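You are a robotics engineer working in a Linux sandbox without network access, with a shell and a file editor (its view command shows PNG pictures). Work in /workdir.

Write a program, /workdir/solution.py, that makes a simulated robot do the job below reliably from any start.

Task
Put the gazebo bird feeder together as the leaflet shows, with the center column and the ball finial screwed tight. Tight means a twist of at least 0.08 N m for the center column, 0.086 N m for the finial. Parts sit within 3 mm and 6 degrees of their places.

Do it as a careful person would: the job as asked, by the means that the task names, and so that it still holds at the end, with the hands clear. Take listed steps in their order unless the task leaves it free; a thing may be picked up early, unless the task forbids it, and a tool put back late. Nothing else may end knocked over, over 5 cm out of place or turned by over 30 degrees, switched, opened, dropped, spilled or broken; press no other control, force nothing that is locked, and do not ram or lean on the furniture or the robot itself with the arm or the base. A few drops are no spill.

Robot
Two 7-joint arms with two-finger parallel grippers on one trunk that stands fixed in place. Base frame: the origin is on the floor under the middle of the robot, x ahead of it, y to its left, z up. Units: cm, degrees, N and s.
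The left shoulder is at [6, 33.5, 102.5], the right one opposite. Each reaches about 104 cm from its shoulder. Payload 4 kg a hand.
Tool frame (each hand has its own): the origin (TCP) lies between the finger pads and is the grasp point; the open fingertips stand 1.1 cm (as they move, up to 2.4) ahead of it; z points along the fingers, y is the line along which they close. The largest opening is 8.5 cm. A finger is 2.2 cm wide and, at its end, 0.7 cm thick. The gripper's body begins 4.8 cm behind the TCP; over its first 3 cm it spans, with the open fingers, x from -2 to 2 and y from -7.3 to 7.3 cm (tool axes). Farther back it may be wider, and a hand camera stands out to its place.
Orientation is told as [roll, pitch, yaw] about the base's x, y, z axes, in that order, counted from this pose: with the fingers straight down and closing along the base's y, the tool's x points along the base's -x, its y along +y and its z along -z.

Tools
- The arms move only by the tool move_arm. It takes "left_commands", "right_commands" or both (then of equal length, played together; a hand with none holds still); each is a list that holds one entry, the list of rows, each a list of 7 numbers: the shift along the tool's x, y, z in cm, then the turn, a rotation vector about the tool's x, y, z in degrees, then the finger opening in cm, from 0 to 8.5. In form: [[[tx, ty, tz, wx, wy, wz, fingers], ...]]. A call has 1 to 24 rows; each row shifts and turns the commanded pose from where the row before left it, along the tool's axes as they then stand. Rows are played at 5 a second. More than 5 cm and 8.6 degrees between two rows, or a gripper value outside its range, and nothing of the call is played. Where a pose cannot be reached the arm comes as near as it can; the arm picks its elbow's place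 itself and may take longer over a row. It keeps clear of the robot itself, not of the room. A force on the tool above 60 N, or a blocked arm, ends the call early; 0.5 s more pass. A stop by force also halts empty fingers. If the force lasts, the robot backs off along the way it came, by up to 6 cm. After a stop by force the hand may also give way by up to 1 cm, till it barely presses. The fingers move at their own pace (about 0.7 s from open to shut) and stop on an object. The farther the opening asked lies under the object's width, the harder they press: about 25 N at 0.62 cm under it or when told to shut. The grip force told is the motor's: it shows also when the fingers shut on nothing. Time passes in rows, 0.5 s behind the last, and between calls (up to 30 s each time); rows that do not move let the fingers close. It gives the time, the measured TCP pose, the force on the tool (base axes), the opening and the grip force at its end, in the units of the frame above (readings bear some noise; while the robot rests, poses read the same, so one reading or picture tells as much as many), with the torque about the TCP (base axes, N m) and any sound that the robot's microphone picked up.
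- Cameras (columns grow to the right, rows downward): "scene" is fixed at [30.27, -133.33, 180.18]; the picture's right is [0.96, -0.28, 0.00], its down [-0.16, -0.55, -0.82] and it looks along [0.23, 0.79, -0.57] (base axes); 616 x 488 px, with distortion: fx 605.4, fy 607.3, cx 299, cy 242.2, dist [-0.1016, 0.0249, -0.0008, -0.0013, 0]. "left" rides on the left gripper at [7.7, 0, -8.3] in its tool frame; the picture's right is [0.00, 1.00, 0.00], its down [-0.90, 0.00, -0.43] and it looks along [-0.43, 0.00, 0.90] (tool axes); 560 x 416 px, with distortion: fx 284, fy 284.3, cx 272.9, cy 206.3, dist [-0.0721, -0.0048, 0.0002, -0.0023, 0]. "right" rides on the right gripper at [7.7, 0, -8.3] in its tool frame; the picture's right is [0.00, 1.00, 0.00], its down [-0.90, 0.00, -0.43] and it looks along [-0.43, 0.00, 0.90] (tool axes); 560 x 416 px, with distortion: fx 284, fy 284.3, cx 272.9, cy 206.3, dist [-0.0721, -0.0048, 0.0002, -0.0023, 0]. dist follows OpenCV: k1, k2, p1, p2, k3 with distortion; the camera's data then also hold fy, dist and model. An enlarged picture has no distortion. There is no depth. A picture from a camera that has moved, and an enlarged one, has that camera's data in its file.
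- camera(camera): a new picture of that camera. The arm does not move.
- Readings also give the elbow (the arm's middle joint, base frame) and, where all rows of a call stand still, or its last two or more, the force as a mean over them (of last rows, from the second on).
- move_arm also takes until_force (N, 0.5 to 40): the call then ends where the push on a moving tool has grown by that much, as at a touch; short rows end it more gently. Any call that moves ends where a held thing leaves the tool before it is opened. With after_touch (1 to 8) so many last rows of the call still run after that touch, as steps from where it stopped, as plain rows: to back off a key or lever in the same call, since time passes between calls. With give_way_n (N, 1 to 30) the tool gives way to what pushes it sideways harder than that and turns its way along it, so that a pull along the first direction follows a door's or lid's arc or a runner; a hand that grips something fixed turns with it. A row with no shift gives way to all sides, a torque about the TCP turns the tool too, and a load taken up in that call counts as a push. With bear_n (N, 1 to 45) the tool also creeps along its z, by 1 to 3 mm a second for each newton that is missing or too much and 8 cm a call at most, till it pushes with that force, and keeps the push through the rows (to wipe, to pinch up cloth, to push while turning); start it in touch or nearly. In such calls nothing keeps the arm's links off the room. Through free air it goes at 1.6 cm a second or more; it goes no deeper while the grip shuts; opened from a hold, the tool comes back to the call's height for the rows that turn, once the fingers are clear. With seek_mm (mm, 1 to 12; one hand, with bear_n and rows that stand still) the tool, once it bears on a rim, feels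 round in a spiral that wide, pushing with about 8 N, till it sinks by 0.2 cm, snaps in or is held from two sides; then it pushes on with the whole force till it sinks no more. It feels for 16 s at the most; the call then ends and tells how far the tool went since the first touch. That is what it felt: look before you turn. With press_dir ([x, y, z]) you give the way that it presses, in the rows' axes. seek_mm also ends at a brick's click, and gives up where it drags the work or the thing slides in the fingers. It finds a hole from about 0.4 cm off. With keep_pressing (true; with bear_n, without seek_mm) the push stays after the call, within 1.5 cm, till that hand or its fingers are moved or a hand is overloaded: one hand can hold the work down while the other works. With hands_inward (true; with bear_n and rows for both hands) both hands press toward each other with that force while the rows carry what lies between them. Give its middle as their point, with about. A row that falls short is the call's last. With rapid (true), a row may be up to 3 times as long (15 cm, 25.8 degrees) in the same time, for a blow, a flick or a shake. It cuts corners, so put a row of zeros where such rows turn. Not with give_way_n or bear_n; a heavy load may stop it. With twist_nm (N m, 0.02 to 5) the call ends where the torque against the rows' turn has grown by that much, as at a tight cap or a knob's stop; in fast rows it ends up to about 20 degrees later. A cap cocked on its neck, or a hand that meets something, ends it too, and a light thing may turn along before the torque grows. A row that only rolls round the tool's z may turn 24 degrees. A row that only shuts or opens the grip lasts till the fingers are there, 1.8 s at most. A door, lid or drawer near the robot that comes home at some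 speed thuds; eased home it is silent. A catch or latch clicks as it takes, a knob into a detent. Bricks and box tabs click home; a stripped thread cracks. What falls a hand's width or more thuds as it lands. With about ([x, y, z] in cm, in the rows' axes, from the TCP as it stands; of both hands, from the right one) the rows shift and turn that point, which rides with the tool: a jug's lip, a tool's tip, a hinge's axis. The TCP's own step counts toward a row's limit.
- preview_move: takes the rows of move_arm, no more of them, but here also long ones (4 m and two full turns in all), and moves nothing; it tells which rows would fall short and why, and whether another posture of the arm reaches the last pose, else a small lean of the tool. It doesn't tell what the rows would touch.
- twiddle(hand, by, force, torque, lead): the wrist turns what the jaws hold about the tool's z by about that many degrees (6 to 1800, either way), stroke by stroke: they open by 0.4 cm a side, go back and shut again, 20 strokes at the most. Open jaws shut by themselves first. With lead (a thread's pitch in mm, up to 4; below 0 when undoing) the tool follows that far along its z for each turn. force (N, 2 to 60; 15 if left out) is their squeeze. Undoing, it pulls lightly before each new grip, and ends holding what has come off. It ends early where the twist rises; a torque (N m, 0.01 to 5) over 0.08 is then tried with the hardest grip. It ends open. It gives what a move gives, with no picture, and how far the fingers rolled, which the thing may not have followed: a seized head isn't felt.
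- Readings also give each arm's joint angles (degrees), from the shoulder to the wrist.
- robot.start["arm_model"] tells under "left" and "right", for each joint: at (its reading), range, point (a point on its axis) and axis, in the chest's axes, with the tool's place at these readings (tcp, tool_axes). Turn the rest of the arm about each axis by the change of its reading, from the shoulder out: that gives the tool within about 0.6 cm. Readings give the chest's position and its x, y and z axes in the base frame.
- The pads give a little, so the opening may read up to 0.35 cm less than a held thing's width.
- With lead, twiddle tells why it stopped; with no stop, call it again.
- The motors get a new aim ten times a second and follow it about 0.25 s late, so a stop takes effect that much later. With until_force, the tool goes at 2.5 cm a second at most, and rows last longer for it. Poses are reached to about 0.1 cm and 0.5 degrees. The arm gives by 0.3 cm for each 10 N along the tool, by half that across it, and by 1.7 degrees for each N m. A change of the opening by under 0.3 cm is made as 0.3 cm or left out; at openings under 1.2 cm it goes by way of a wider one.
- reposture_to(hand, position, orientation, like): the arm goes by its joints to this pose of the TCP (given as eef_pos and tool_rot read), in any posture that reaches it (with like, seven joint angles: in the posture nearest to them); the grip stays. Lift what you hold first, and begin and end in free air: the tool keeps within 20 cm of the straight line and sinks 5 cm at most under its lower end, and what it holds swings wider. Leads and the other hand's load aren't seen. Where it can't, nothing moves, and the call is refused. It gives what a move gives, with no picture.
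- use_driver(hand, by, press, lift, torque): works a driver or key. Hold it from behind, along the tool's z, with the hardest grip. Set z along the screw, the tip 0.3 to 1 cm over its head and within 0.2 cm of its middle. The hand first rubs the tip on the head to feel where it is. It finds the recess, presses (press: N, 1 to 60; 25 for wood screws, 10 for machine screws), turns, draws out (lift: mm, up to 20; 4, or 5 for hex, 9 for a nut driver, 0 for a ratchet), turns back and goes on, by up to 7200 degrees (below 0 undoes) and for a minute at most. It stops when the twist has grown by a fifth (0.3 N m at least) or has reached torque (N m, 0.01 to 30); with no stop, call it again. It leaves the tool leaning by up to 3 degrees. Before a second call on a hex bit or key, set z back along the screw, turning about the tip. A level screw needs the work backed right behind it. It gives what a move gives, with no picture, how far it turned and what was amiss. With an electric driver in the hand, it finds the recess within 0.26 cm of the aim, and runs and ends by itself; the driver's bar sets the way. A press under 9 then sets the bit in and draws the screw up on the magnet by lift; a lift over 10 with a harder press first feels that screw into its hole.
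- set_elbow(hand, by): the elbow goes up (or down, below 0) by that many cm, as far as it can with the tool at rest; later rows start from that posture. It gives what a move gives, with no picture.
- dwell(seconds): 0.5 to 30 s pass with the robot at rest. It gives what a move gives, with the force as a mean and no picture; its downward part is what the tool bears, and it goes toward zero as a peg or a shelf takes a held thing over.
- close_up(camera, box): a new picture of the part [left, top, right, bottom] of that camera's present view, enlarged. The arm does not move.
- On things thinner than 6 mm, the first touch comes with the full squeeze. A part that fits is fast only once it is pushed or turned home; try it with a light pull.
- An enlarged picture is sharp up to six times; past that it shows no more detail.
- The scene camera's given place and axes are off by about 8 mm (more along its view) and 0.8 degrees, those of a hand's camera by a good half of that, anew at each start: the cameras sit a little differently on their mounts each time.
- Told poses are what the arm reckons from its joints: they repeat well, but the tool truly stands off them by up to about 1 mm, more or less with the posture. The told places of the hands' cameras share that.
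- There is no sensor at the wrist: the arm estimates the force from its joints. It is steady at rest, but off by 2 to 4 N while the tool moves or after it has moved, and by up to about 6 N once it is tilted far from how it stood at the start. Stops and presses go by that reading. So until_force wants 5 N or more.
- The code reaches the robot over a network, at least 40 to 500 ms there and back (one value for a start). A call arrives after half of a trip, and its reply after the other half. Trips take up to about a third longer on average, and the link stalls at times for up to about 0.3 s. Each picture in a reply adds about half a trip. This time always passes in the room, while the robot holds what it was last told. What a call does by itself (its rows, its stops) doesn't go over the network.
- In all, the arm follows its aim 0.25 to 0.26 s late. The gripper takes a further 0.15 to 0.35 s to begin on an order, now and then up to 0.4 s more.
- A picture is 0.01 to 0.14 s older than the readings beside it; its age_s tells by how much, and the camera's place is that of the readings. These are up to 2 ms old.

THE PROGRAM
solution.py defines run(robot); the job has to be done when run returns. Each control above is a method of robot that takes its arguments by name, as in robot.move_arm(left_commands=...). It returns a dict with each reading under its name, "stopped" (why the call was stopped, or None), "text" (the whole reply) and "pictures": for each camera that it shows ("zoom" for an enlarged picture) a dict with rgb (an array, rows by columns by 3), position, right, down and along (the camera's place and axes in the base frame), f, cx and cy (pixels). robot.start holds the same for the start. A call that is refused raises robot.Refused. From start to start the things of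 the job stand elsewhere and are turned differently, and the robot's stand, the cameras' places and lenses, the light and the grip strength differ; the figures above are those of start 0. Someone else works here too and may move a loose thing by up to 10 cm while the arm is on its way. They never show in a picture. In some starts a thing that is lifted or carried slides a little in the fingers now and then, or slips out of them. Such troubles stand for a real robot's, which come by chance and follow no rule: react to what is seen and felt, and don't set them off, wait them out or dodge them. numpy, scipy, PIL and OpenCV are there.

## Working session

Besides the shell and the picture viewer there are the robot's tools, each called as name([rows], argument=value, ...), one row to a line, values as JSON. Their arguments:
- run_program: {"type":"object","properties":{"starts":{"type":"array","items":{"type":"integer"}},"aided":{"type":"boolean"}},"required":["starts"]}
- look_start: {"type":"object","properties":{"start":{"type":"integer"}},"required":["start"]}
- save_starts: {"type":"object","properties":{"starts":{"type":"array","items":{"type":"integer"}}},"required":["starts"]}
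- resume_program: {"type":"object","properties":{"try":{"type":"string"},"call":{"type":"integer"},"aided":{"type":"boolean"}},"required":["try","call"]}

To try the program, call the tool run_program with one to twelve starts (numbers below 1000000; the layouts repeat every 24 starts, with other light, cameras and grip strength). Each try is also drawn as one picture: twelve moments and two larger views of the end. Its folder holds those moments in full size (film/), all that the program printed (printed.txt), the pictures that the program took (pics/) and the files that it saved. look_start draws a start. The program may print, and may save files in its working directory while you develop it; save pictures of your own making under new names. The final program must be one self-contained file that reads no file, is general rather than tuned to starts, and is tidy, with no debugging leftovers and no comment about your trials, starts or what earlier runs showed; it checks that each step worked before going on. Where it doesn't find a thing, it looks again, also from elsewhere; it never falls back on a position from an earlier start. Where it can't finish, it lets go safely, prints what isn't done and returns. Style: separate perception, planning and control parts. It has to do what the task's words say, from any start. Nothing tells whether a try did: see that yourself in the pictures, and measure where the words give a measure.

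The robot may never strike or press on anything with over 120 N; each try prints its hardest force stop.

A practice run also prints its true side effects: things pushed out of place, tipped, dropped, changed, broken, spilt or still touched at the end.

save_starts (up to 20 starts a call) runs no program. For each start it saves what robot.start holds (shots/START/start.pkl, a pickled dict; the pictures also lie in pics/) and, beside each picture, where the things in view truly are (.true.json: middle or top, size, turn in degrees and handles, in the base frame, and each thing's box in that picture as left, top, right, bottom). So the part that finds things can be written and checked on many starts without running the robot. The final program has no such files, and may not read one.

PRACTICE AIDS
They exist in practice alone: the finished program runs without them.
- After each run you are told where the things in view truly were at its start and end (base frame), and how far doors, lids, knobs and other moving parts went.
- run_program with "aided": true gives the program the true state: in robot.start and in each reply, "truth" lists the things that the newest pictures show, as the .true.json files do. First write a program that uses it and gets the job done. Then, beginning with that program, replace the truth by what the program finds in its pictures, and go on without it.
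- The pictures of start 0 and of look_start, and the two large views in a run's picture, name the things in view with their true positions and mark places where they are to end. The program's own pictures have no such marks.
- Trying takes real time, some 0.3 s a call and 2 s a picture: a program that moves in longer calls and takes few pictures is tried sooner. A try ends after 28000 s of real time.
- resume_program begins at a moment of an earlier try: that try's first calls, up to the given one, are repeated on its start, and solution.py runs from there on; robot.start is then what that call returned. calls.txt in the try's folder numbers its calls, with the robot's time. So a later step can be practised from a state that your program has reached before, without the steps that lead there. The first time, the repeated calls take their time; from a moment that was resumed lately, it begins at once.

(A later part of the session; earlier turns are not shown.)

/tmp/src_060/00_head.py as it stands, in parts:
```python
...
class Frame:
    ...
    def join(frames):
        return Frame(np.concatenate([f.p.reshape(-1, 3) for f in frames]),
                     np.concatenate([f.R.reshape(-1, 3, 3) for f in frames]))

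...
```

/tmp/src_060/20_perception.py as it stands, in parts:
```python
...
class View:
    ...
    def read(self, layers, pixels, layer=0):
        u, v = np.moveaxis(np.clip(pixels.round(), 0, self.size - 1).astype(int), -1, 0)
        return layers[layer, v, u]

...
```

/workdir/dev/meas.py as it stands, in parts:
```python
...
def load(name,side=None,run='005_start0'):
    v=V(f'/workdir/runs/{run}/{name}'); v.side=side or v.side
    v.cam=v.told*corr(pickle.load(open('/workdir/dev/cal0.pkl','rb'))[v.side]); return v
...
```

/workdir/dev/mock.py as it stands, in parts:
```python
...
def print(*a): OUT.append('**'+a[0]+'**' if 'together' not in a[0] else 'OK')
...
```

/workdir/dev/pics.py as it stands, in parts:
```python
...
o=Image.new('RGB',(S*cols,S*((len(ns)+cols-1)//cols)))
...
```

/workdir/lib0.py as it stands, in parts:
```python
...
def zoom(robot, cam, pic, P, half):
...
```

View /workdir/m1.png

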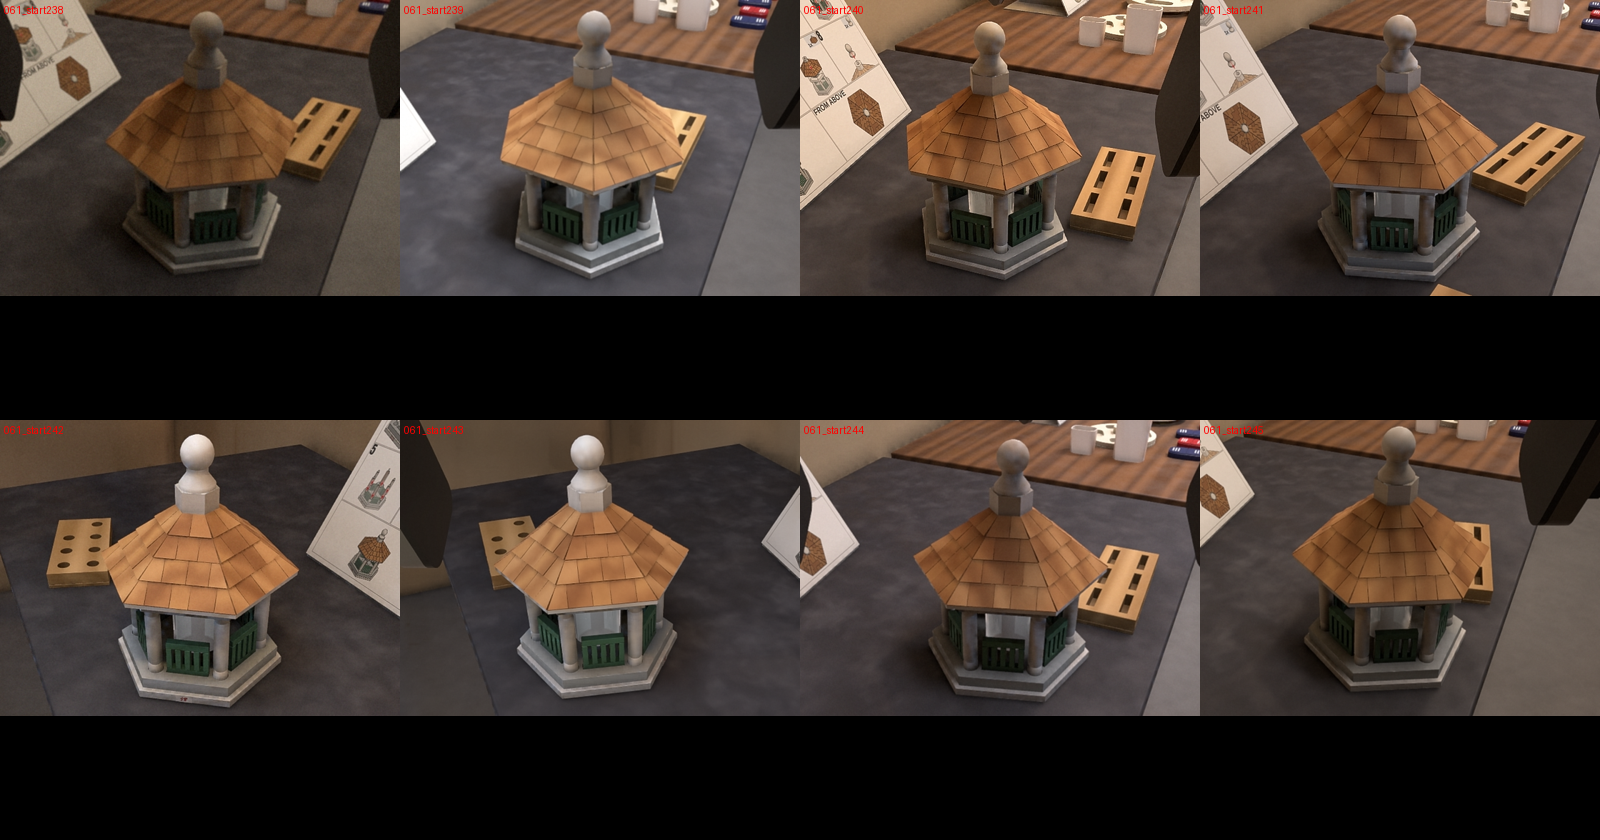

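run_program(starts=[246,247,248,249,250,251,252,253])

```text
start 246: the program ran to its end; ended at 2421 s after 1034 calls; force stops 0; side effects: none; picture: runs/062_start246/film.png
truly, at the start (base frame, cm): feeder base middle [74.9, 10.7, 75.3], turned 172.0 degrees; gazebo post middle [53.0, 33.9, 80.0], turned -90.0 degrees; gazebo post middle [53.0, 29.5, 80.0], turned -90.0 degrees; gazebo post middle [53.0, 25.1, 80.0], turned -90.0 degrees; shingle roof middle [78.0, 44.6, 78.7], turned -99.0 degrees; gazebo post middle [57.2, 33.9, 80.0], turned -90.0 degrees; gazebo post middle [57.2, 29.5, 80.0], turned -90.0 degrees; gazebo post middle [57.2, 25.1, 80.0], turned -90.0 degrees; eave ring middle [72.5, -24.4, 74.7], turned 175.0 degrees; seed tube middle [69.9, -7.2, 78.8], turned 109.0 degrees; gazebo railing middle [53.8, 0.0, 77.3], turned -89.0 degrees; gazebo railing middle [54.0, -6.2, 77.3], turned -89.0 degrees; gazebo railing middle [54.1, -12.4, 77.3], turned -89.0 degrees; gazebo railing middle [58.2, 0.1, 77.3], turned -89.0 degrees; gazebo railing middle [58.4, -6.1, 77.3], turned -89.0 degrees; gazebo railing middle [58.5, -12.3, 77.3], turned -89.0 degrees
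truly, at the end (base frame, cm): feeder base middle [70.7, 9.7, 75.3], turned -116.0 degrees; gazebo post middle [63.6, 9.2, 80.6], turned 150.0 degrees; gazebo post middle [77.9, 10.2, 80.6], turned -176.0 degrees; gazebo post middle [73.9, 16.2, 80.6], turned 169.0 degrees; shingle roof middle [70.7, 9.6, 90.1], turned 124.0 degrees; gazebo post middle [74.7, 3.7, 80.6], turned -160.0 degrees; gazebo post middle [66.7, 15.7, 80.6], turned 124.0 degrees; gazebo post middle [67.5, 3.3, 80.6], turned 153.0 degrees; eave ring middle [70.8, 9.7, 85.5], turned 64.0 degrees; seed tube middle [70.6, 9.7, 80.0], turned 8.0 degrees; gazebo railing middle [65.5, 6.2, 77.9], turned -56.0 degrees; gazebo railing middle [70.2, 15.9, 77.9], turned -176.0 degrees; gazebo railing middle [65.0, 12.4, 77.9], turned 64.0 degrees; gazebo railing middle [75.8, 13.3, 77.9], turned -56.0 degrees; gazebo railing middle [71.2, 3.4, 77.9], turned -176.0 degrees; gazebo railing middle [76.3, 7.0, 77.9], turned 64.0 degrees
Looking again, as the railing slipped out of the fingers.
The bird feeder is put together.

start 247: the program ran to its end; ended at 1749 s after 888 calls; force stops 0; side effects: none; picture: runs/062_start247/film.png
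truly, at the start (base frame, cm): feeder base middle [72.6, 7.0, 75.3], turned 86.0 degrees; gazebo post middle [59.0, 32.8, 80.0], turned -90.0 degrees; gazebo post middle [59.0, 28.4, 80.0], turned -90.0 degrees; gazebo post middle [58.9, 24.0, 80.0], turned -90.0 degrees; shingle roof middle [88.5, 39.7, 78.7], turned 111.0 degrees; gazebo post middle [63.2, 32.8, 80.0], turned -90.0 degrees; gazebo post middle [63.2, 28.4, 80.0], turned -90.0 degrees; gazebo post middle [63.1, 24.0, 80.0], turned -90.0 degrees; eave ring middle [78.8, -29.2, 74.7], turned -163.0 degrees; seed tube middle [73.9, -13.6, 78.8], turned 52.0 degrees; gazebo railing middle [57.1, -12.3, 77.3], turned -79.0 degrees; gazebo railing middle [58.3, -18.4, 77.3], turned -79.0 degrees; gazebo railing middle [59.5, -24.5, 77.3], turned -79.0 degrees; gazebo railing middle [61.4, -11.5, 77.3], turned -79.0 degrees; gazebo railing middle [62.6, -17.6, 77.3], turned -79.0 degrees; gazebo railing middle [63.8, -23.7, 77.3], turned -79.0 degrees
truly, at the end (base frame, cm): feeder base middle [66.5, 4.6, 75.3], turned 17.0 degrees; gazebo post middle [59.6, 2.5, 80.6], turned 17.0 degrees; gazebo post middle [71.7, -0.3, 80.6], turned 31.0 degrees; gazebo post middle [68.1, 11.6, 80.6], turned 16.0 degrees; shingle roof middle [66.4, 4.6, 90.1], turned -103.0 degrees; gazebo post middle [73.4, 6.7, 80.6], turned 2.0 degrees; gazebo post middle [64.8, -2.4, 80.6], turned 5.0 degrees; gazebo post middle [61.2, 9.5, 80.6], turned 47.0 degrees; eave ring middle [66.4, 4.6, 85.5], turned -43.0 degrees; seed tube middle [66.4, 4.6, 80.0], turned -152.0 degrees; gazebo railing middle [62.2, 0.0, 77.9], turned 137.0 degrees; gazebo railing middle [72.6, 3.3, 77.9], turned 77.0 degrees; gazebo railing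 middle [68.4, -1.3, 77.9], turned 18.0 degrees; gazebo railing middle [60.4, 6.0, 77.9], turned 78.0 degrees; gazebo railing middle [70.7, 9.3, 77.9], turned 137.0 degrees; gazebo railing middle [64.6, 10.6, 77.9], turned 17.0 degrees
The bird feeder is put together.

start 248: the program ran to its end; ended at 1878 s after 943 calls; force stops 0; side effects: none; picture: runs/062_start248/film.png
truly, at the start (base frame, cm): feeder base middle [68.9, 10.4, 75.3], turned -87.0 degrees; gazebo post middle [54.5, 38.0, 80.0], turned -98.0 degrees; gazebo post middle [53.9, 33.7, 80.0], turned -98.0 degrees; gazebo post middle [53.3, 29.3, 80.0], turned -98.0 degrees; shingle roof middle [74.9, 49.5, 78.7], turned 75.0 degrees; gazebo post middle [58.6, 37.5, 80.0], turned -98.0 degrees; gazebo post middle [58.1, 33.1, 80.0], turned -98.0 degrees; gazebo post middle [57.5, 28.7, 80.0], turned -98.0 degrees; eave ring middle [81.8, -30.2, 74.7], turned -20.0 degrees; seed tube middle [70.6, -9.7, 78.8], turned -70.0 degrees; gazebo railing middle [57.4, -9.6, 77.3], turned -103.0 degrees; gazebo railing middle [56.0, -15.6, 77.3], turned -103.0 degrees; gazebo railing middle [54.6, -21.7, 77.3], turned -103.0 degrees; gazebo railing middle [61.7, -10.5, 77.3], turned -103.0 degrees; gazebo railing middle [60.3, -16.6, 77.3], turned -103.0 degrees; gazebo railing middle [58.9, -22.6, 77.3], turned -103.0 degrees
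truly, at the end (base frame, cm): feeder base middle [63.1, 8.3, 75.3], turned -106.0 degrees; gazebo post middle [68.1, 3.1, 80.6], turned 164.0 degrees; gazebo post middle [58.1, 13.5, 80.6], turned 178.0 degrees; gazebo post middle [70.1, 10.0, 80.6], turned -166.0 degrees; shingle roof middle [63.0, 8.3, 90.1], turned -46.0 degrees; gazebo post middle [56.1, 6.6, 80.6], turned 134.0 degrees; gazebo post middle [65.1, 15.2, 80.6], turned 164.0 degrees; gazebo post middle [61.1, 1.3, 80.6], turned -167.0 degrees; eave ring middle [63.0, 8.3, 85.5], turned -166.0 degrees; seed tube middle [63.1, 8.3, 80.0], turned -133.0 degrees; gazebo railing middle [57.1, 9.9, 77.9], turned 74.0 degrees; gazebo railing middle [61.5, 14.3, 77.9], turned -166.0 degrees; gazebo railing middle [64.6, 2.2, 77.9], turned -166.0 degrees; gazebo railing middle [67.5, 12.6, 77.9], turned -46.0 degrees; gazebo railing middle [58.6, 3.9, 77.9], turned -46.0 degrees; gazebo railing middle [69.1, 6.6, 77.9], turned 74.0 degrees
The bird feeder is put together.

start 249: the program ran to its end; ended at 1788 s after 900 calls; force stops 0; side effects: none; picture: runs/062_start249/film.png
truly, at the start (base frame, cm): feeder base middle [79.9, -5.3, 75.3], turned 178.0 degrees; gazebo post middle [56.4, 7.9, 80.0], turned -83.0 degrees; gazebo post middle [56.9, 3.5, 80.0], turned -83.0 degrees; gazebo post middle [57.5, -0.9, 80.0], turned -83.0 degrees; shingle roof middle [68.6, 32.1, 78.7], turned 72.0 degrees; gazebo post middle [60.5, 8.4, 80.0], turned -83.0 degrees; gazebo post middle [61.1, 4.0, 80.0], turned -83.0 degrees; gazebo post middle [61.7, -0.3, 80.0], turned -83.0 degrees; eave ring middle [78.8, -41.9, 74.7], turned 68.0 degrees; seed tube middle [73.7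, -21.9, 78.8], turned 103.0 degrees; gazebo railing middle [58.8, -22.9, 77.3], turned -85.0 degrees; gazebo railing middle [59.3, -29.1, 77.3], turned -85.0 degrees; gazebo railing middle [59.8, -35.3, 77.3], turned -85.0 degrees; gazebo railing middle [63.2, -22.6, 77.3], turned -85.0 degrees; gazebo railing middle [63.7, -28.8, 77.3], turned -85.0 degrees; gazebo railing middle [64.2, -34.9, 77.3], turned -85.0 degrees
truly, at the end (base frame, cm): feeder base middle [74.1, -11.8, 75.3], turned -160.0 degrees; gazebo post middle [68.6, -7.1, 80.6], turned -40.0 degrees; gazebo post middle [79.6, -16.4, 80.6], turned -26.0 degrees; gazebo post middle [72.8, -18.8, 80.6], turned -11.0 degrees; shingle roof middle [74.2, -11.8, 90.1], turned 140.0 degrees; gazebo post middle [75.4, -4.7, 80.6], turned -10.0 degrees; gazebo post middle [67.3, -14.2, 80.6], turned -41.0 degrees; gazebo post middle [80.9, -9.3, 80.6], turned -56.0 degrees; eave ring middle [74.1, -11.7, 85.5], turned 139.0 degrees; seed tube middle [74.2, -11.7, 80.0], turned -159.0 degrees; gazebo railing middle [80.3, -12.8, 77.9], turned 80.0 degrees; gazebo railing middle [71.9, -5.9, 77.9], turned 20.0 degrees; gazebo railing middle [78.1, -6.9, 77.9], turned -40.0 degrees; gazebo railing middle [70.1, -16.6, 77.9], turned 140.0 degrees; gazebo railing middle [76.3, -17.6, 77.9], turned 20.0 degrees; gazebo railing middle [67.9, -10.7, 77.9], turned -100.0 degrees
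The bird feeder is put together.

start 250: the program ran to its end; ended at 1891 s after 908 calls; force stops 0; side effects: none; picture: runs/062_start250/film.png
truly, at the start (base frame, cm): feeder base middle [71.8, 8.9, 75.3], turned 178.0 degrees; gazebo post middle [55.5, 35.5, 80.0], turned -62.0 degrees; gazebo post middle [57.6, 31.6, 80.0], turned -62.0 degrees; gazebo post middle [59.6, 27.7, 80.0], turned -62.0 degrees; shingle roof middle [81.0, 48.1, 78.7], turned -175.0 degrees; gazebo post middle [59.1, 37.5, 80.0], turned -62.0 degrees; gazebo post middle [61.2, 33.6, 80.0], turned -62.0 degrees; gazebo post middle [63.3, 29.8, 80.0], turned -62.0 degrees; eave ring middle [78.2, -29.6, 74.7], turned 0.0 degrees; seed tube middle [77.9, -13.9, 78.8], turned -142.0 degrees; gazebo railing middle [52.8, -8.5, 77.3], turned -86.0 degrees; gazebo railing middle [53.3, -14.7, 77.3], turned -86.0 degrees; gazebo railing middle [53.7, -20.9, 77.3], turned -86.0 degrees; gazebo railing middle [57.2, -8.2, 77.3], turned -86.0 degrees; gazebo railing middle [57.7, -14.4, 77.3], turned -86.0 degrees; gazebo railing middle [58.1, -20.6, 77.3], turned -86.0 degrees
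truly, at the end (base frame, cm): feeder base middle [62.2, 6.0, 75.3], turned -46.0 degrees; gazebo post middle [60.1, -0.9, 80.6], turned -141.0 degrees; gazebo post middle [55.2, 4.3, 80.6], turned -66.0 degrees; gazebo post middle [67.2, 0.7, 80.6], turned -80.0 degrees; shingle roof middle [62.3, 5.9, 90.1], turned 134.0 degrees; gazebo post middle [64.2, 12.9, 80.6], turned -108.0 degrees; gazebo post middle [57.2, 11.2, 80.6], turned -77.0 degrees; gazebo post middle [69.2, 7.7, 80.6], turned -90.0 degrees; eave ring middle [62.2, 6.0, 85.5], turned 14.0 degrees; seed tube middle [62.2, 6.0, 80.0], turned -141.0 degrees; gazebo railing middle [60.7, 12.0, 77.9], turned 14.0 degrees; gazebo railing middle [63.8, -0.1, 77.9], turned 14.0 degrees; gazebo railing middle [57.8, 1.7, 77.9], turned 134.0 degrees; gazebo railing middle [56.3, 7.7, 77.9], turned -106.0 degrees; gazebo railing middle [68.2, 4.3, 77.9], turned -106.0 degrees; gazebo railing middle [66.7, 10.4, 77.9], turned 134.0 degrees
The bird feeder is put together.

start 251: the program ran to its end; ended at 1702 s after 872 calls; force stops 0; side effects: none; picture: runs/062_start251/film.png
truly, at the start (base frame, cm): feeder base middle [74.5, 7.8, 75.3], turned -175.0 degrees; gazebo post middle [53.7, 31.2, 80.0], turned -94.0 degrees; gazebo post middle [53.4, 26.8, 80.0], turned -94.0 degrees; gazebo post middle [53.1, 22.4, 80.0], turned -94.0 degrees; shingle roof middle [76.9, 36.7, 78.7], turned -60.0 degrees; gazebo post middle [57.9, 30.9, 80.0], turned -94.0 degrees; gazebo post middle [57.6, 26.5, 80.0], turned -94.0 degrees; gazebo post middle [57.3, 22.1, 80.0], turned -94.0 degrees; eave ring middle [77.6, -33.8, 74.7], turned -157.0 degrees; seed tube middle [76.7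, -8.0, 78.8], turned -30.0 degrees; gazebo railing middle [52.9, -13.9, 77.3], turned -81.0 degrees; gazebo railing middle [53.8, -20.0, 77.3], turned -81.0 degrees; gazebo railing middle [54.8, -26.1, 77.3], turned -81.0 degrees; gazebo railing middle [57.2, -13.2, 77.3], turned -81.0 degrees; gazebo railing middle [58.2, -19.3, 77.3], turned -81.0 degrees; gazebo railing middle [59.1, -25.4, 77.3], turned -81.0 degrees
truly, at the end (base frame, cm): feeder base middle [62.5, 1.4, 75.3], turned -136.0 degrees; gazebo post middle [60.8, 8.5, 80.6], turned -166.0 degrees; gazebo post middle [67.8, 6.4, 80.6], turned 133.0 degrees; gazebo post middle [55.6, 3.5, 80.6], turned 118.0 degrees; shingle roof middle [62.5, 1.4, 90.1], turned 104.0 degrees; gazebo post middle [64.2, -5.6, 80.6], turned 103.0 degrees; gazebo post middle [57.3, -3.5, 80.6], turned 118.0 degrees; gazebo post middle [69.4, -0.6, 80.6], turned 163.0 degrees; eave ring middle [62.6, 1.4, 85.5], turned 103.0 degrees; seed tube middle [62.4, 1.5, 80.0], turned -155.0 degrees; gazebo railing middle [60.8, -4.6, 77.9], turned 164.0 degrees; gazebo railing middle [64.2, 7.4, 77.9], turned 164.0 degrees; gazebo railing middle [58.2, 5.9, 77.9], turned -136.0 degrees; gazebo railing middle [56.4, -0.1, 77.9], turned 104.0 degrees; gazebo railing middle [68.6, 3.0, 77.9], turned 104.0 degrees; gazebo railing middle [66.9, -3.1, 77.9], turned 44.0 degrees
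The bird feeder is put together.

start 252: the program ran to its end; ended at 2059 s after 922 calls; force stops 0; side effects: none; picture: runs/062_start252/film.png
truly, at the start (base frame, cm): feeder base middle [68.0, 4.2, 75.3], turned -96.0 degrees; gazebo post middle [52.1, 31.6, 80.0], turned -89.0 degrees; gazebo post middle [52.2, 27.2, 80.0], turned -89.0 degrees; gazebo post middle [52.3, 22.8, 80.0], turned -89.0 degrees; shingle roof middle [78.3, 39.2, 78.7], turned 102.0 degrees; gazebo post middle [56.3, 31.7, 80.0], turned -89.0 degrees; gazebo post middle [56.4, 27.3, 80.0], turned -89.0 degrees; gazebo post middle [56.5, 22.9, 80.0], turned -89.0 degrees; eave ring middle [78.4, -36.4, 74.7], turned -101.0 degrees; seed tube middle [85.0, -1.7, 78.8], turned 100.0 degrees; gazebo railing middle [54.6, -14.8, 77.3], turned -67.0 degrees; gazebo railing middle [57.0, -20.5, 77.3], turned -67.0 degrees; gazebo railing middle [59.5, -26.2, 77.3], turned -67.0 degrees; gazebo railing middle [58.6, -13.0, 77.3], turned -67.0 degrees; gazebo railing middle [61.1, -18.7, 77.3], turned -67.0 degrees; gazebo railing middle [63.5, -24.4, 77.3], turned -67.0 degrees
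truly, at the end (base frame, cm): feeder base middle [62.4, 1.3, 75.3], turned -20.0 degrees; gazebo post middle [67.9, 6.0, 80.6], turned 115.0 degrees; gazebo post middle [61.1, 8.5, 80.6], turned 55.0 degrees; gazebo post middle [55.6, 3.8, 80.6], turned 115.0 degrees; shingle roof middle [62.3, 1.4, 90.1], turned -79.0 degrees; gazebo post middle [63.6, -5.8, 80.6], turned 100.0 degrees; gazebo post middle [69.2, -1.0, 80.6], turned 129.0 degrees; gazebo post middle [56.9, -3.3, 80.6], turned 130.0 degrees; eave ring middle [62.3, 1.4, 85.5], turned 160.0 degrees; seed tube middle [62.3, 1.2, 80.0], turned -84.0 degrees; gazebo railing middle [66.4, -3.5, 77.9], turned -139.0 degrees; gazebo railing middle [64.4, 7.2, 77.9], turned 160.0 degrees; gazebo railing middle [68.5, 2.5, 77.9], turned 101.0 degrees; gazebo railing middle [58.3, 6.1, 77.9], turned -140.0 degrees; gazebo railing middle [56.2, 0.1, 77.9], turned -79.0 degrees; gazebo railing middle [60.3, -4.6, 77.9], turned 160.0 degrees
The bird feeder is put together.

start 253: the program ran to its end; ended at 2860 s after 1338 calls; force stops 0; side effects: none; picture: runs/062_start253/film.png
truly, at the start (base frame, cm): feeder base middle [70.3, 3.8, 75.3], turned -173.0 degrees; gazebo post middle [56.0, 30.8, 80.0], turned -86.0 degrees; gazebo post middle [56.2, 26.4, 80.0], turned -86.0 degrees; gazebo post middle [56.5, 22.0, 80.0], turned -86.0 degrees; shingle roof middle [78.1, 28.3, 78.7], turned -84.0 degrees; gazebo post middle [60.2, 31.0, 80.0], turned -86.0 degrees; gazebo post middle [60.4, 26.6, 80.0], turned -86.0 degrees; gazebo post middle [60.7, 22.2, 80.0], turned -86.0 degrees; eave ring middle [96.3, -26.6, 74.7], turned 60.0 degrees; seed tube middle [78.9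, -15.5, 78.8], turned 141.0 degrees; gazebo railing middle [52.7, -15.7, 77.3], turned -81.0 degrees; gazebo railing middle [53.6, -21.9, 77.3], turned -81.0 degrees; gazebo railing middle [54.6, -28.0, 77.3], turned -81.0 degrees; gazebo railing middle [57.0, -15.1, 77.3], turned -81.0 degrees; gazebo railing middle [58.0, -21.2, 77.3], turned -81.0 degrees; gazebo railing middle [58.9, -27.3, 77.3], turned -81.0 degrees
truly, at the end (base frame, cm): feeder base middle [61.4, 5.3, 75.3], turned 8.0 degrees; gazebo post middle [64.1, 12.0, 80.6], turned -128.0 degrees; gazebo post middle [68.5, 6.3, 80.6], turned 127.0 degrees; gazebo post middle [65.9, -0.3, 80.6], turned -142.0 degrees; shingle roof middle [78.1, 28.3, 78.7], turned -84.0 degrees; gazebo post middle [68.4, 46.0, 79.4], turned 27.0 degrees; gazebo post middle [57.2, 11.5, 80.6], turned -130.0 degrees; gazebo post middle [60.7, 22.2, 80.0], turned -86.0 degrees; eave ring middle [96.3, -26.6, 74.7], turned 60.0 degrees; seed tube middle [61.4, 5.2, 80.0], turned 121.0 degrees; gazebo railing middle [60.4, 11.5, 77.9], turned 8.0 degrees; gazebo railing middle [55.6, 7.7, 78.3], turned -110.0 degrees; gazebo railing middle [66.3, 9.1, 77.9], turned 128.0 degrees; gazebo railing middle [62.4, -0.9, 77.9], turned -172.0 degrees; gazebo railing middle [67.2, 3.0, 77.9], turned -111.0 degrees; gazebo railing middle [56.5, 1.4, 77.9], turned 128.0 degrees
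Looking again, as the post does not go into its seat.
Looking again, as the post does not go into its seat.
Looking again, as the post does not go into its seat.
Looking again, as the post does not go into its seat.
Looking again, as the post does not go into its seat.
Looking again, as the post does not go into its seat.
Stopped, as the post does not go into its seat. Not done: post, post, eave ring, roof, finial.
```

```bash
cd /workdir && cat dev/pics.py && ls runs/062_start253/pics/*.png | wc -l && python3 - <<'E'
import json,glob,re,numpy as np
fs=sorted(glob.glob('/workdir/runs/062_start253/pics/*zoom.json'),key=lambda s:int(s.split('/')[-1].split('_')[0]))
print(open(fs[0]).read()[:600])
out=[]
for f in fs:
    d=json.load(open(f)); n=int(f.split('/')[-1].split('_')[0])
    out.append('%d:%s'%(n,','.join('%.0f'%x for x in d['position'])))
print(' '.join(out[20:190]))
E
```

```text
# pics.py run cols size n... : labelled montage of a clean run's pictures
import sys
from PIL import Image,ImageDraw
run,cols,S=sys.argv[1],int(sys.argv[2]),int(sys.argv[3]); ns=sys.argv[4:]
o=Image.new('RGB',(S*cols,S*((len(ns)+cols-1)//cols)))
for i,n in enumerate(ns):
    m=Image.open(f'/workdir/runs/{run}/pics/{int(n):03d}_zoom.png').convert('RGB'); k=S/max(m.size); m=m.resize((int(m.width*k),int(m.height*k)),Image.LANCZOS)
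    ImageDraw.Draw(m).text((3,3),n,fill=(255,0,0)); o.paste(m,(i%cols*S,i//cols*S))
o.save('/workdir/m1.png')
317
{"position": [64.54, 22.95, 110.93], "right": [0.9965, -0.0838, 0.0003], "down": [-0.0786, -0.9326, 0.3523], "along": [-0.0292, -0.3511, -0.9359], "f": 271.6, "cx": 264.9, "cy": 258.6, "age_s": 0.08}
215:45,-47,114 239:63,-2,109 240:45,-48,114 264:63,-3,109 265:45,-47,114 275:71,-31,84 285:61,-12,104 286:46,48,114 290:61,-12,83 291:46,48,114 297:60,-18,85 298:46,48,114 311:57,-13,96 322:67,4,98 323:46,-48,114 326:67,5,94 327:46,-48,114 334:65,9,97 335:46,-48,114 345:57,-46,85 364:50,8,87 365:46,48,114 368:50,7,83 369:46,48,114 376:45,8,86 377:46,48,114 391:50,3,85 409:49,-7,87 410:46,-47,114 413:49,-7,83 414:46,-47,114 420:46,-11,85 421:46,-47,114 434:56,-39,87 442:61,-15,88 443:46,47,114 446:61,-16,84 447:46,47,114 453:63,-20,89 454:46,47,114 458:61,-45,87 475:48,-5,89 476:46,47,114 479:48,-5,84 480:46,47,114 487:44,-4,87 488:46,47,114 496:59,-33,87 505:59,-15,89 507:46,47,114 510:59,-15,84 511:46,47,114 518:56,-19,87 519:67,27,110 531:57,16,100 542:69,-3,102 543:46,47,114 546:69,-3,97 547:46,47,114 553:69,-8,100 554:46,47,114 565:58,29,100 577:70,1,101 578:45,-47,114 582:70,1,96 583:67,-38,94 589:69,2,101 590:67,-38,94 597:63,27,99 606:67,3,100 607:46,-48,114 610:67,3,95 611:46,-48,114 617:67,3,100 618:46,-48,114 621:65,20,99 631:60,-6,100 632:46,-48,114 635:60,-6,95 636:46,-48,114 642:60,-6,99 643:46,-48,114 649:61,34,100 661:63,-4,101 662:46,-48,114 665:63,-4,96 666:46,-48,114 671:63,-4,96 672:46,-48,114 677:63,-4,96 678:46,-48,114 683:62,-4,96 684:46,-48,114 689:62,-4,96 690:46,-48,114 695:62,-4,96 696:46,-48,114 702:62,-4,96 703:46,-48,114 708:62,-3,96 709:46,-48,114 714:61,-3,96 715:46,-48,114 720:61,-2,96 721:46,-48,114 726:61,-2,96 727:46,-48,114 732:61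,-2,96 733:46,-48,114 748:64,-23,111 750:61,-16,123 752:55,-5,111 764:61,-4,101 765:45,-47,114 768:61,-4,96 769:45,-47,114 775:61,-3,96 776:45,-47,114 781:61,-3,96 782:45,-47,114 787:61,-3,96 788:45,-47,114 793:60,-2,96 794:45,-47,114 799:60,-2,96 800:45,-47,114 805:60,-2,96 806:45,-47,114 811:60,-2,96 812:45,-47,114 817:60,-1,96 818:45,-47,114 824:60,-1,96 825:45,-47,114 830:60,-1,96 831:45,-47,114 836:60,-1,96 837:45,-47,114 850:65,-23,111 852:61,-16,123 854:55,-5,111 863:70,51,97 864:46,-48,114 869:70,49,100 880:58,4,101 881:46,-48,114 884:58,4,96 885:46,-48,114 890:58,4,96 891:46,-48,114 896:57,4,97 897:46,-48,114 902:57,4,97 903:46,-48,114 908:57,4,97 909:46,-48,114 915:57,4,97 916:46,-48,114 921:57,3,97 922:46,-48,114 927:57,3,97 928:46,-48,114 933:56,3,97 934:46,-48,114 939:56,3,97 940:46,-48,114 945:56,3,97 946:46,-48,114 951:56,3,97 952:46,-48,114
```

View /workdir/runs/062_start253/film.png

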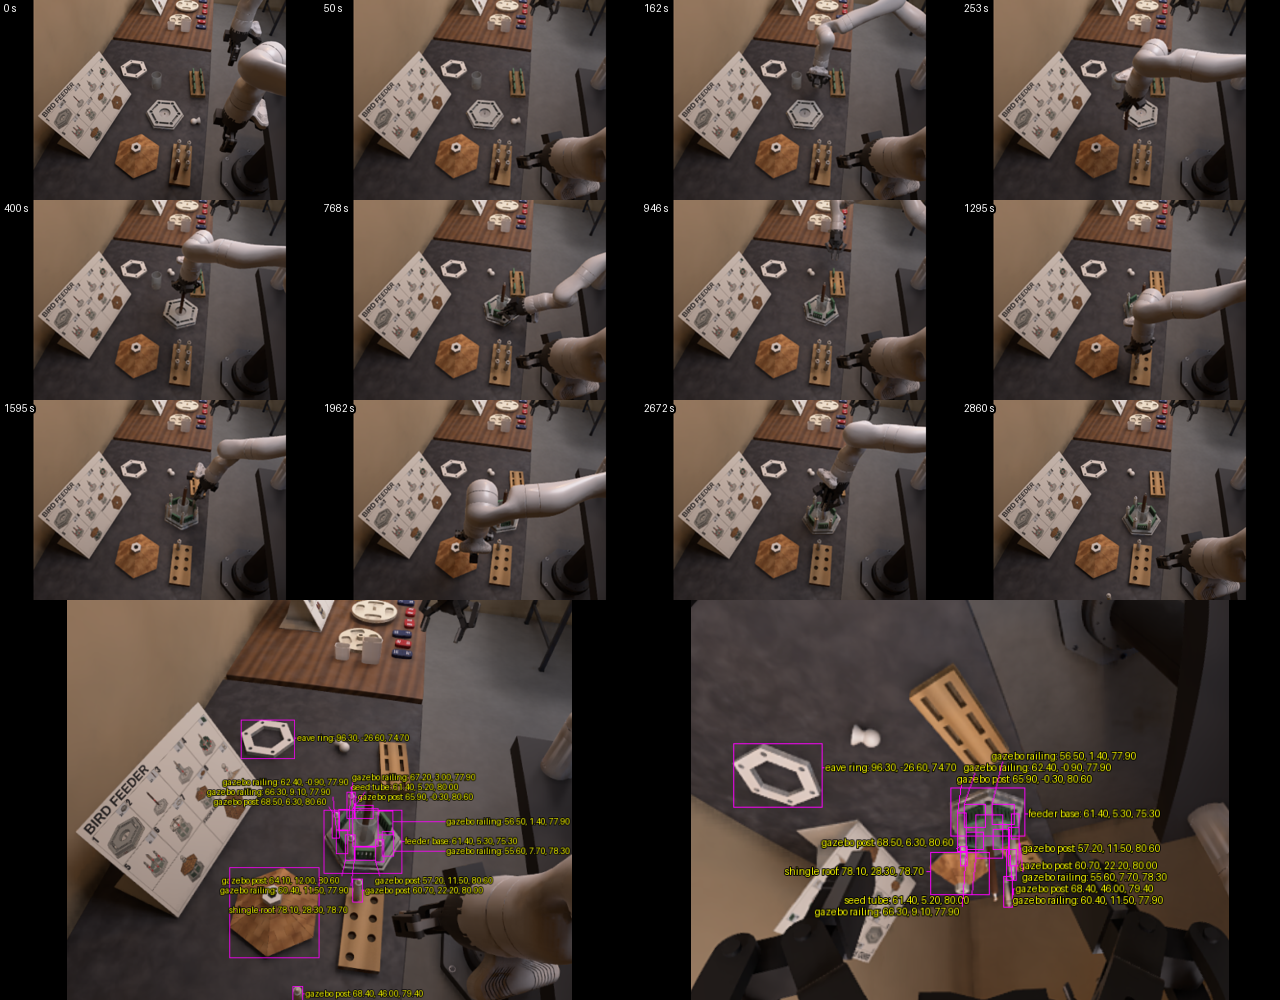

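```bash
cd /workdir && python3 dev/pics.py 062_start253 4 400 368 376 377 413 420 421 487 488 642 643 665 666
```

```text
(no output)
```

View /workdir/m1.png

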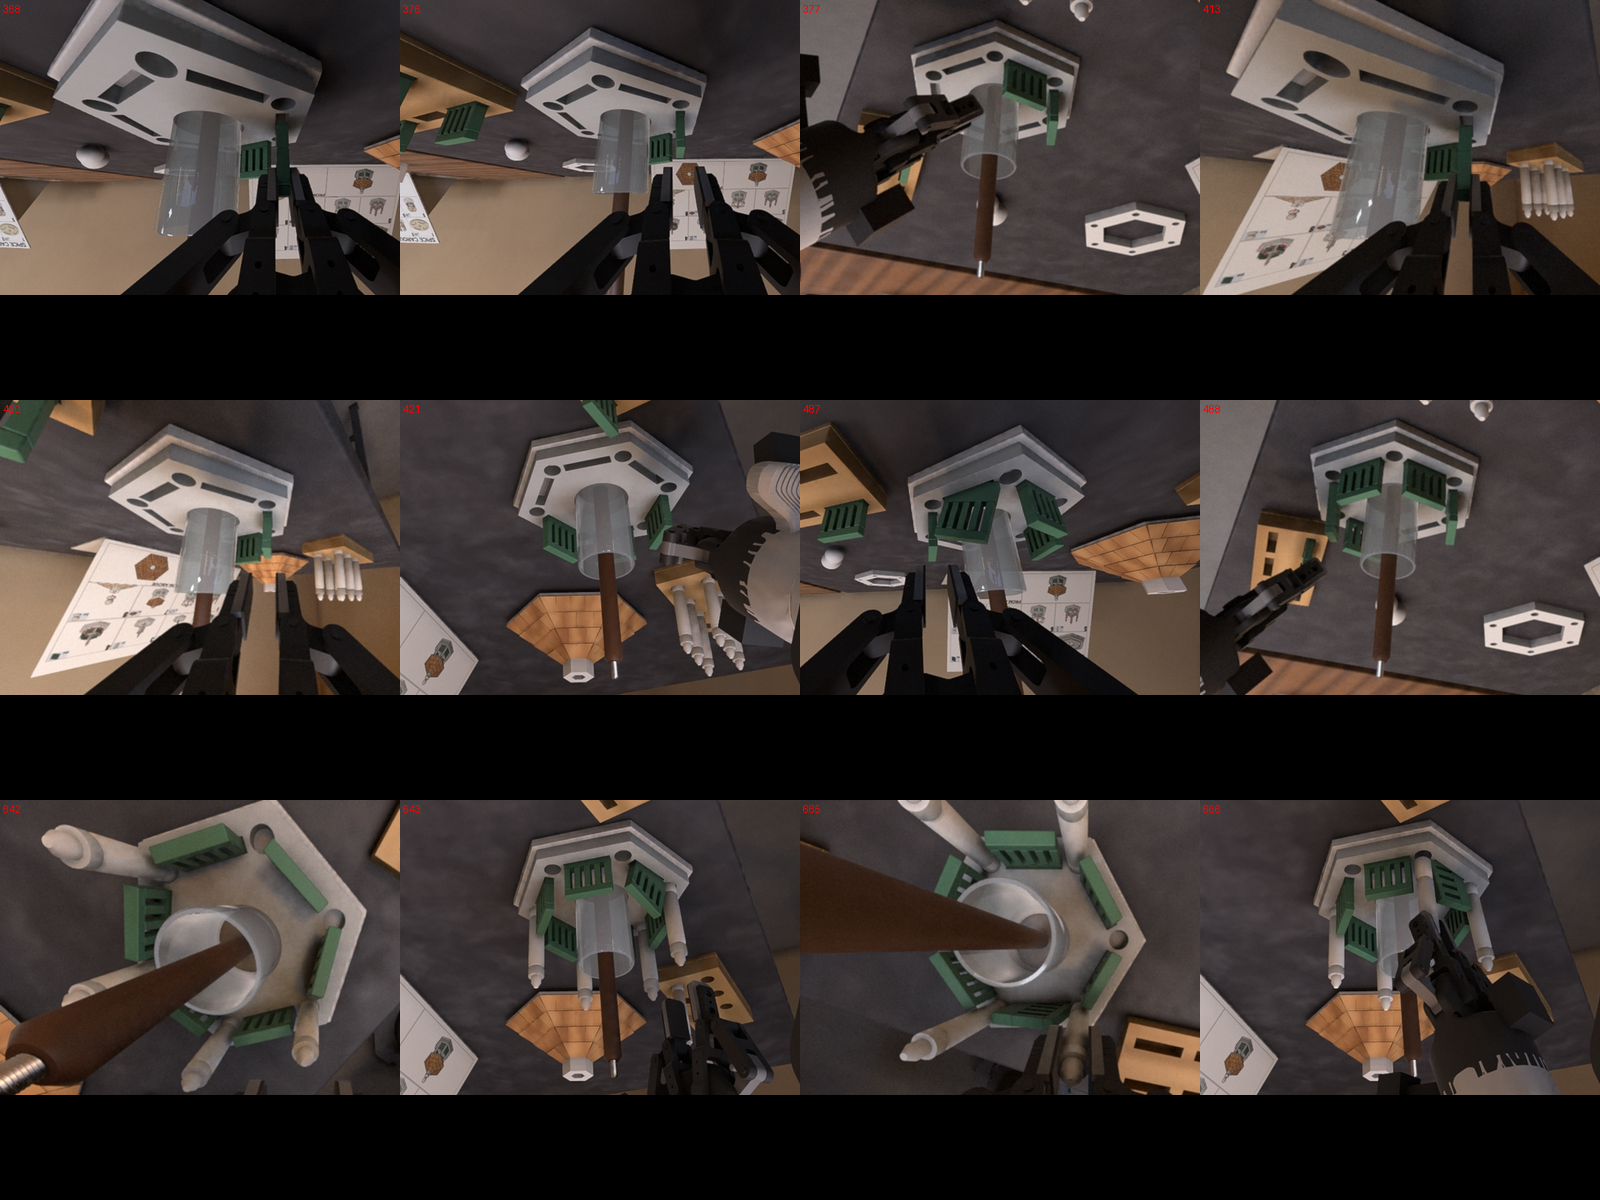

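```bash
cd /workdir && python3 dev/pics.py 062_start253 3 560 643 662 666 672 678 684 661 665 671; python3 - <<'E'
from PIL import Image
m=Image.open('/workdir/m1.png'); o=Image.new('RGB',(1680,1248))
for i in range(3): o.paste(m.crop((0,i*560,1680,i*560+416)),(0,i*416))
o.save('/workdir/m1.png')
E
sed -n 640,680p runs/062_start253/calls.txt | tr '\n' ';'
```

```text
640 1439.1 s move_arm;641 1441.0 s move_arm;642 1441.5 s close_up;643 1442.2 s close_up;644 1445.1 s move_arm;645 1447.1 s move_arm;646 1449.5 s move_arm;647 1451.5 s move_arm;648 1452.0 s close_up;649 1452.6 s close_up;650 1456.1 s move_arm;651 1458.2 s move_arm;652 1460.4 s move_arm;653 1462.3 s move_arm;654 1462.7 s close_up;655 1463.3 s close_up;656 1467.1 s move_arm;657 1469.2 s move_arm;658 1471.2 s move_arm;659 1473.1 s move_arm;660 1473.6 s close_up;661 1474.2 s close_up;662 1477.1 s move_arm;663 1479.0 s move_arm;664 1481.2 s move_arm;665 1483.2 s move_arm;666 1483.6 s close_up;667 1484.2 s close_up;668 1487.3 s move_arm;669 1489.3 s move_arm;670 1491.2 s move_arm;671 1493.1 s move_arm;672 1493.6 s close_up;673 1494.2 s close_up;674 1497.2 s move_arm;675 1499.1 s move_arm;676 1501.0 s move_arm;677 1503.0 s move_arm;678 1506.7 s move_arm;679 1511.6 s move_arm;680 1514.7 s move_arm;
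```

View /workdir/m1.png

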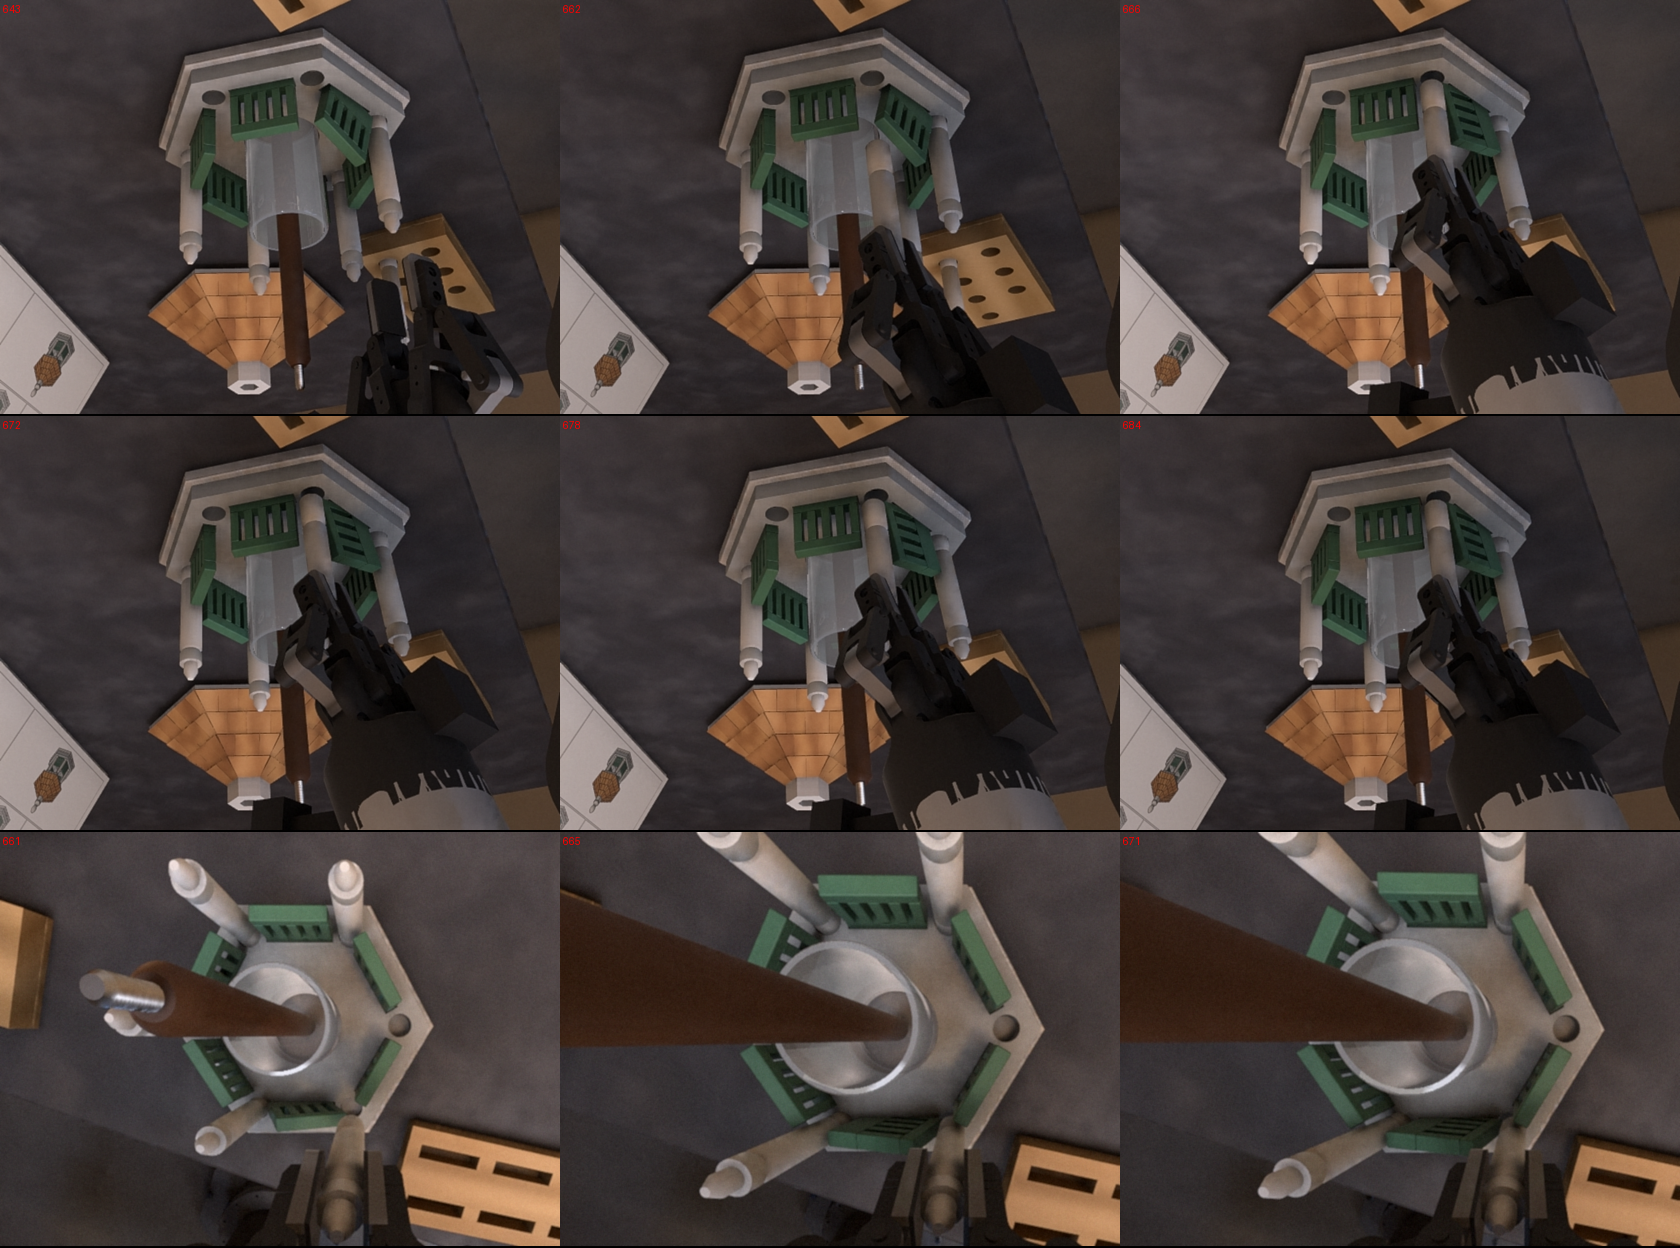

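```bash
cd /workdir && cat dev/t_219c.py | head -40; cat > /tmp/c.py <<'E'
from PIL import Image
o=Image.new('RGB',(1600,800))
for i,(n,b) in enumerate(((413,(300,100,440,260)),(420,(320,130,420,240)),(421,(310,110,410,220)),(454,(200,60,380,240)),(487,(280,80,400,230)),(488,(250,50,380,170)),(643,(290,60,410,180)),(642,(230,250,430,410)))):
    m=Image.open(f'/workdir/runs/062_start253/pics/{n}_zoom.png').convert('RGB').crop(b); k=400/max(m.size); o.paste(m.resize((int(m.width*k),int(m.height*k)),Image.LANCZOS).rotate(180),(i%4*400,i//4*400))
o.save('/workdir/m1.png')
E
python3 /tmp/c.py
```

```text
import sys; sys.argv+=['y','z']
exec(open('/workdir/dev/t_219b.py').read())
for seed in range(5):
    DICE=np.random.default_rng(seed+1)
    mounts={s:np.zeros(6) for s in SIDES}; views=[]
    for n,s in zip((26,29,32,40,43,46),['left']*3+['right']*3):
        o='right' if s=='left' else 'left'
        views.append(View(pic(n),s,mounts,[Thing(hand_kind(8.5),tool(n,s)),Thing(hand_kind(8.5),parked(o))]))
    calibrate(views); print(seed,mounts)
    _,world=scene(); base=world[0]
    part=Thing(POST,tool(900,'left')*HOLD.inverse()); world.append(part); things=families(world); last=tool(900,'left')
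    for n in (900,904,910):
        views=views_of(n,mounts); T=tool(n,'left'); part.move(T*last.inverse()); last=T
        track([(Guess.resting(base,.15,1),Guess.resting(base,.8,12)),(Guess.held(part,T,.06,.6),Guess.held(part,T,.5,6))],views,things)
        print('  ',n,'base',base.frame.p,'%.2f'%support(base.family,views,things)[0],'post',part.frame.p,part.frame.z,['%.2f/%d'%support([part],[v],things) for v in views])
    keep=part.frame; out=[]
    for swing in range(-105,106,15):
        part.move_to((T*Frame(UP)).motion(np.r_[0,0,0,0,swing,0])*keep); search(Guess.held(part,T,.8,8),views,things)
        s,c=support([part],views,things); out.append('%d:%.0f'%(arccos(part.frame.z[2])*np.sign(swing),(s-.55)*c))
    print('    ',*out)
```

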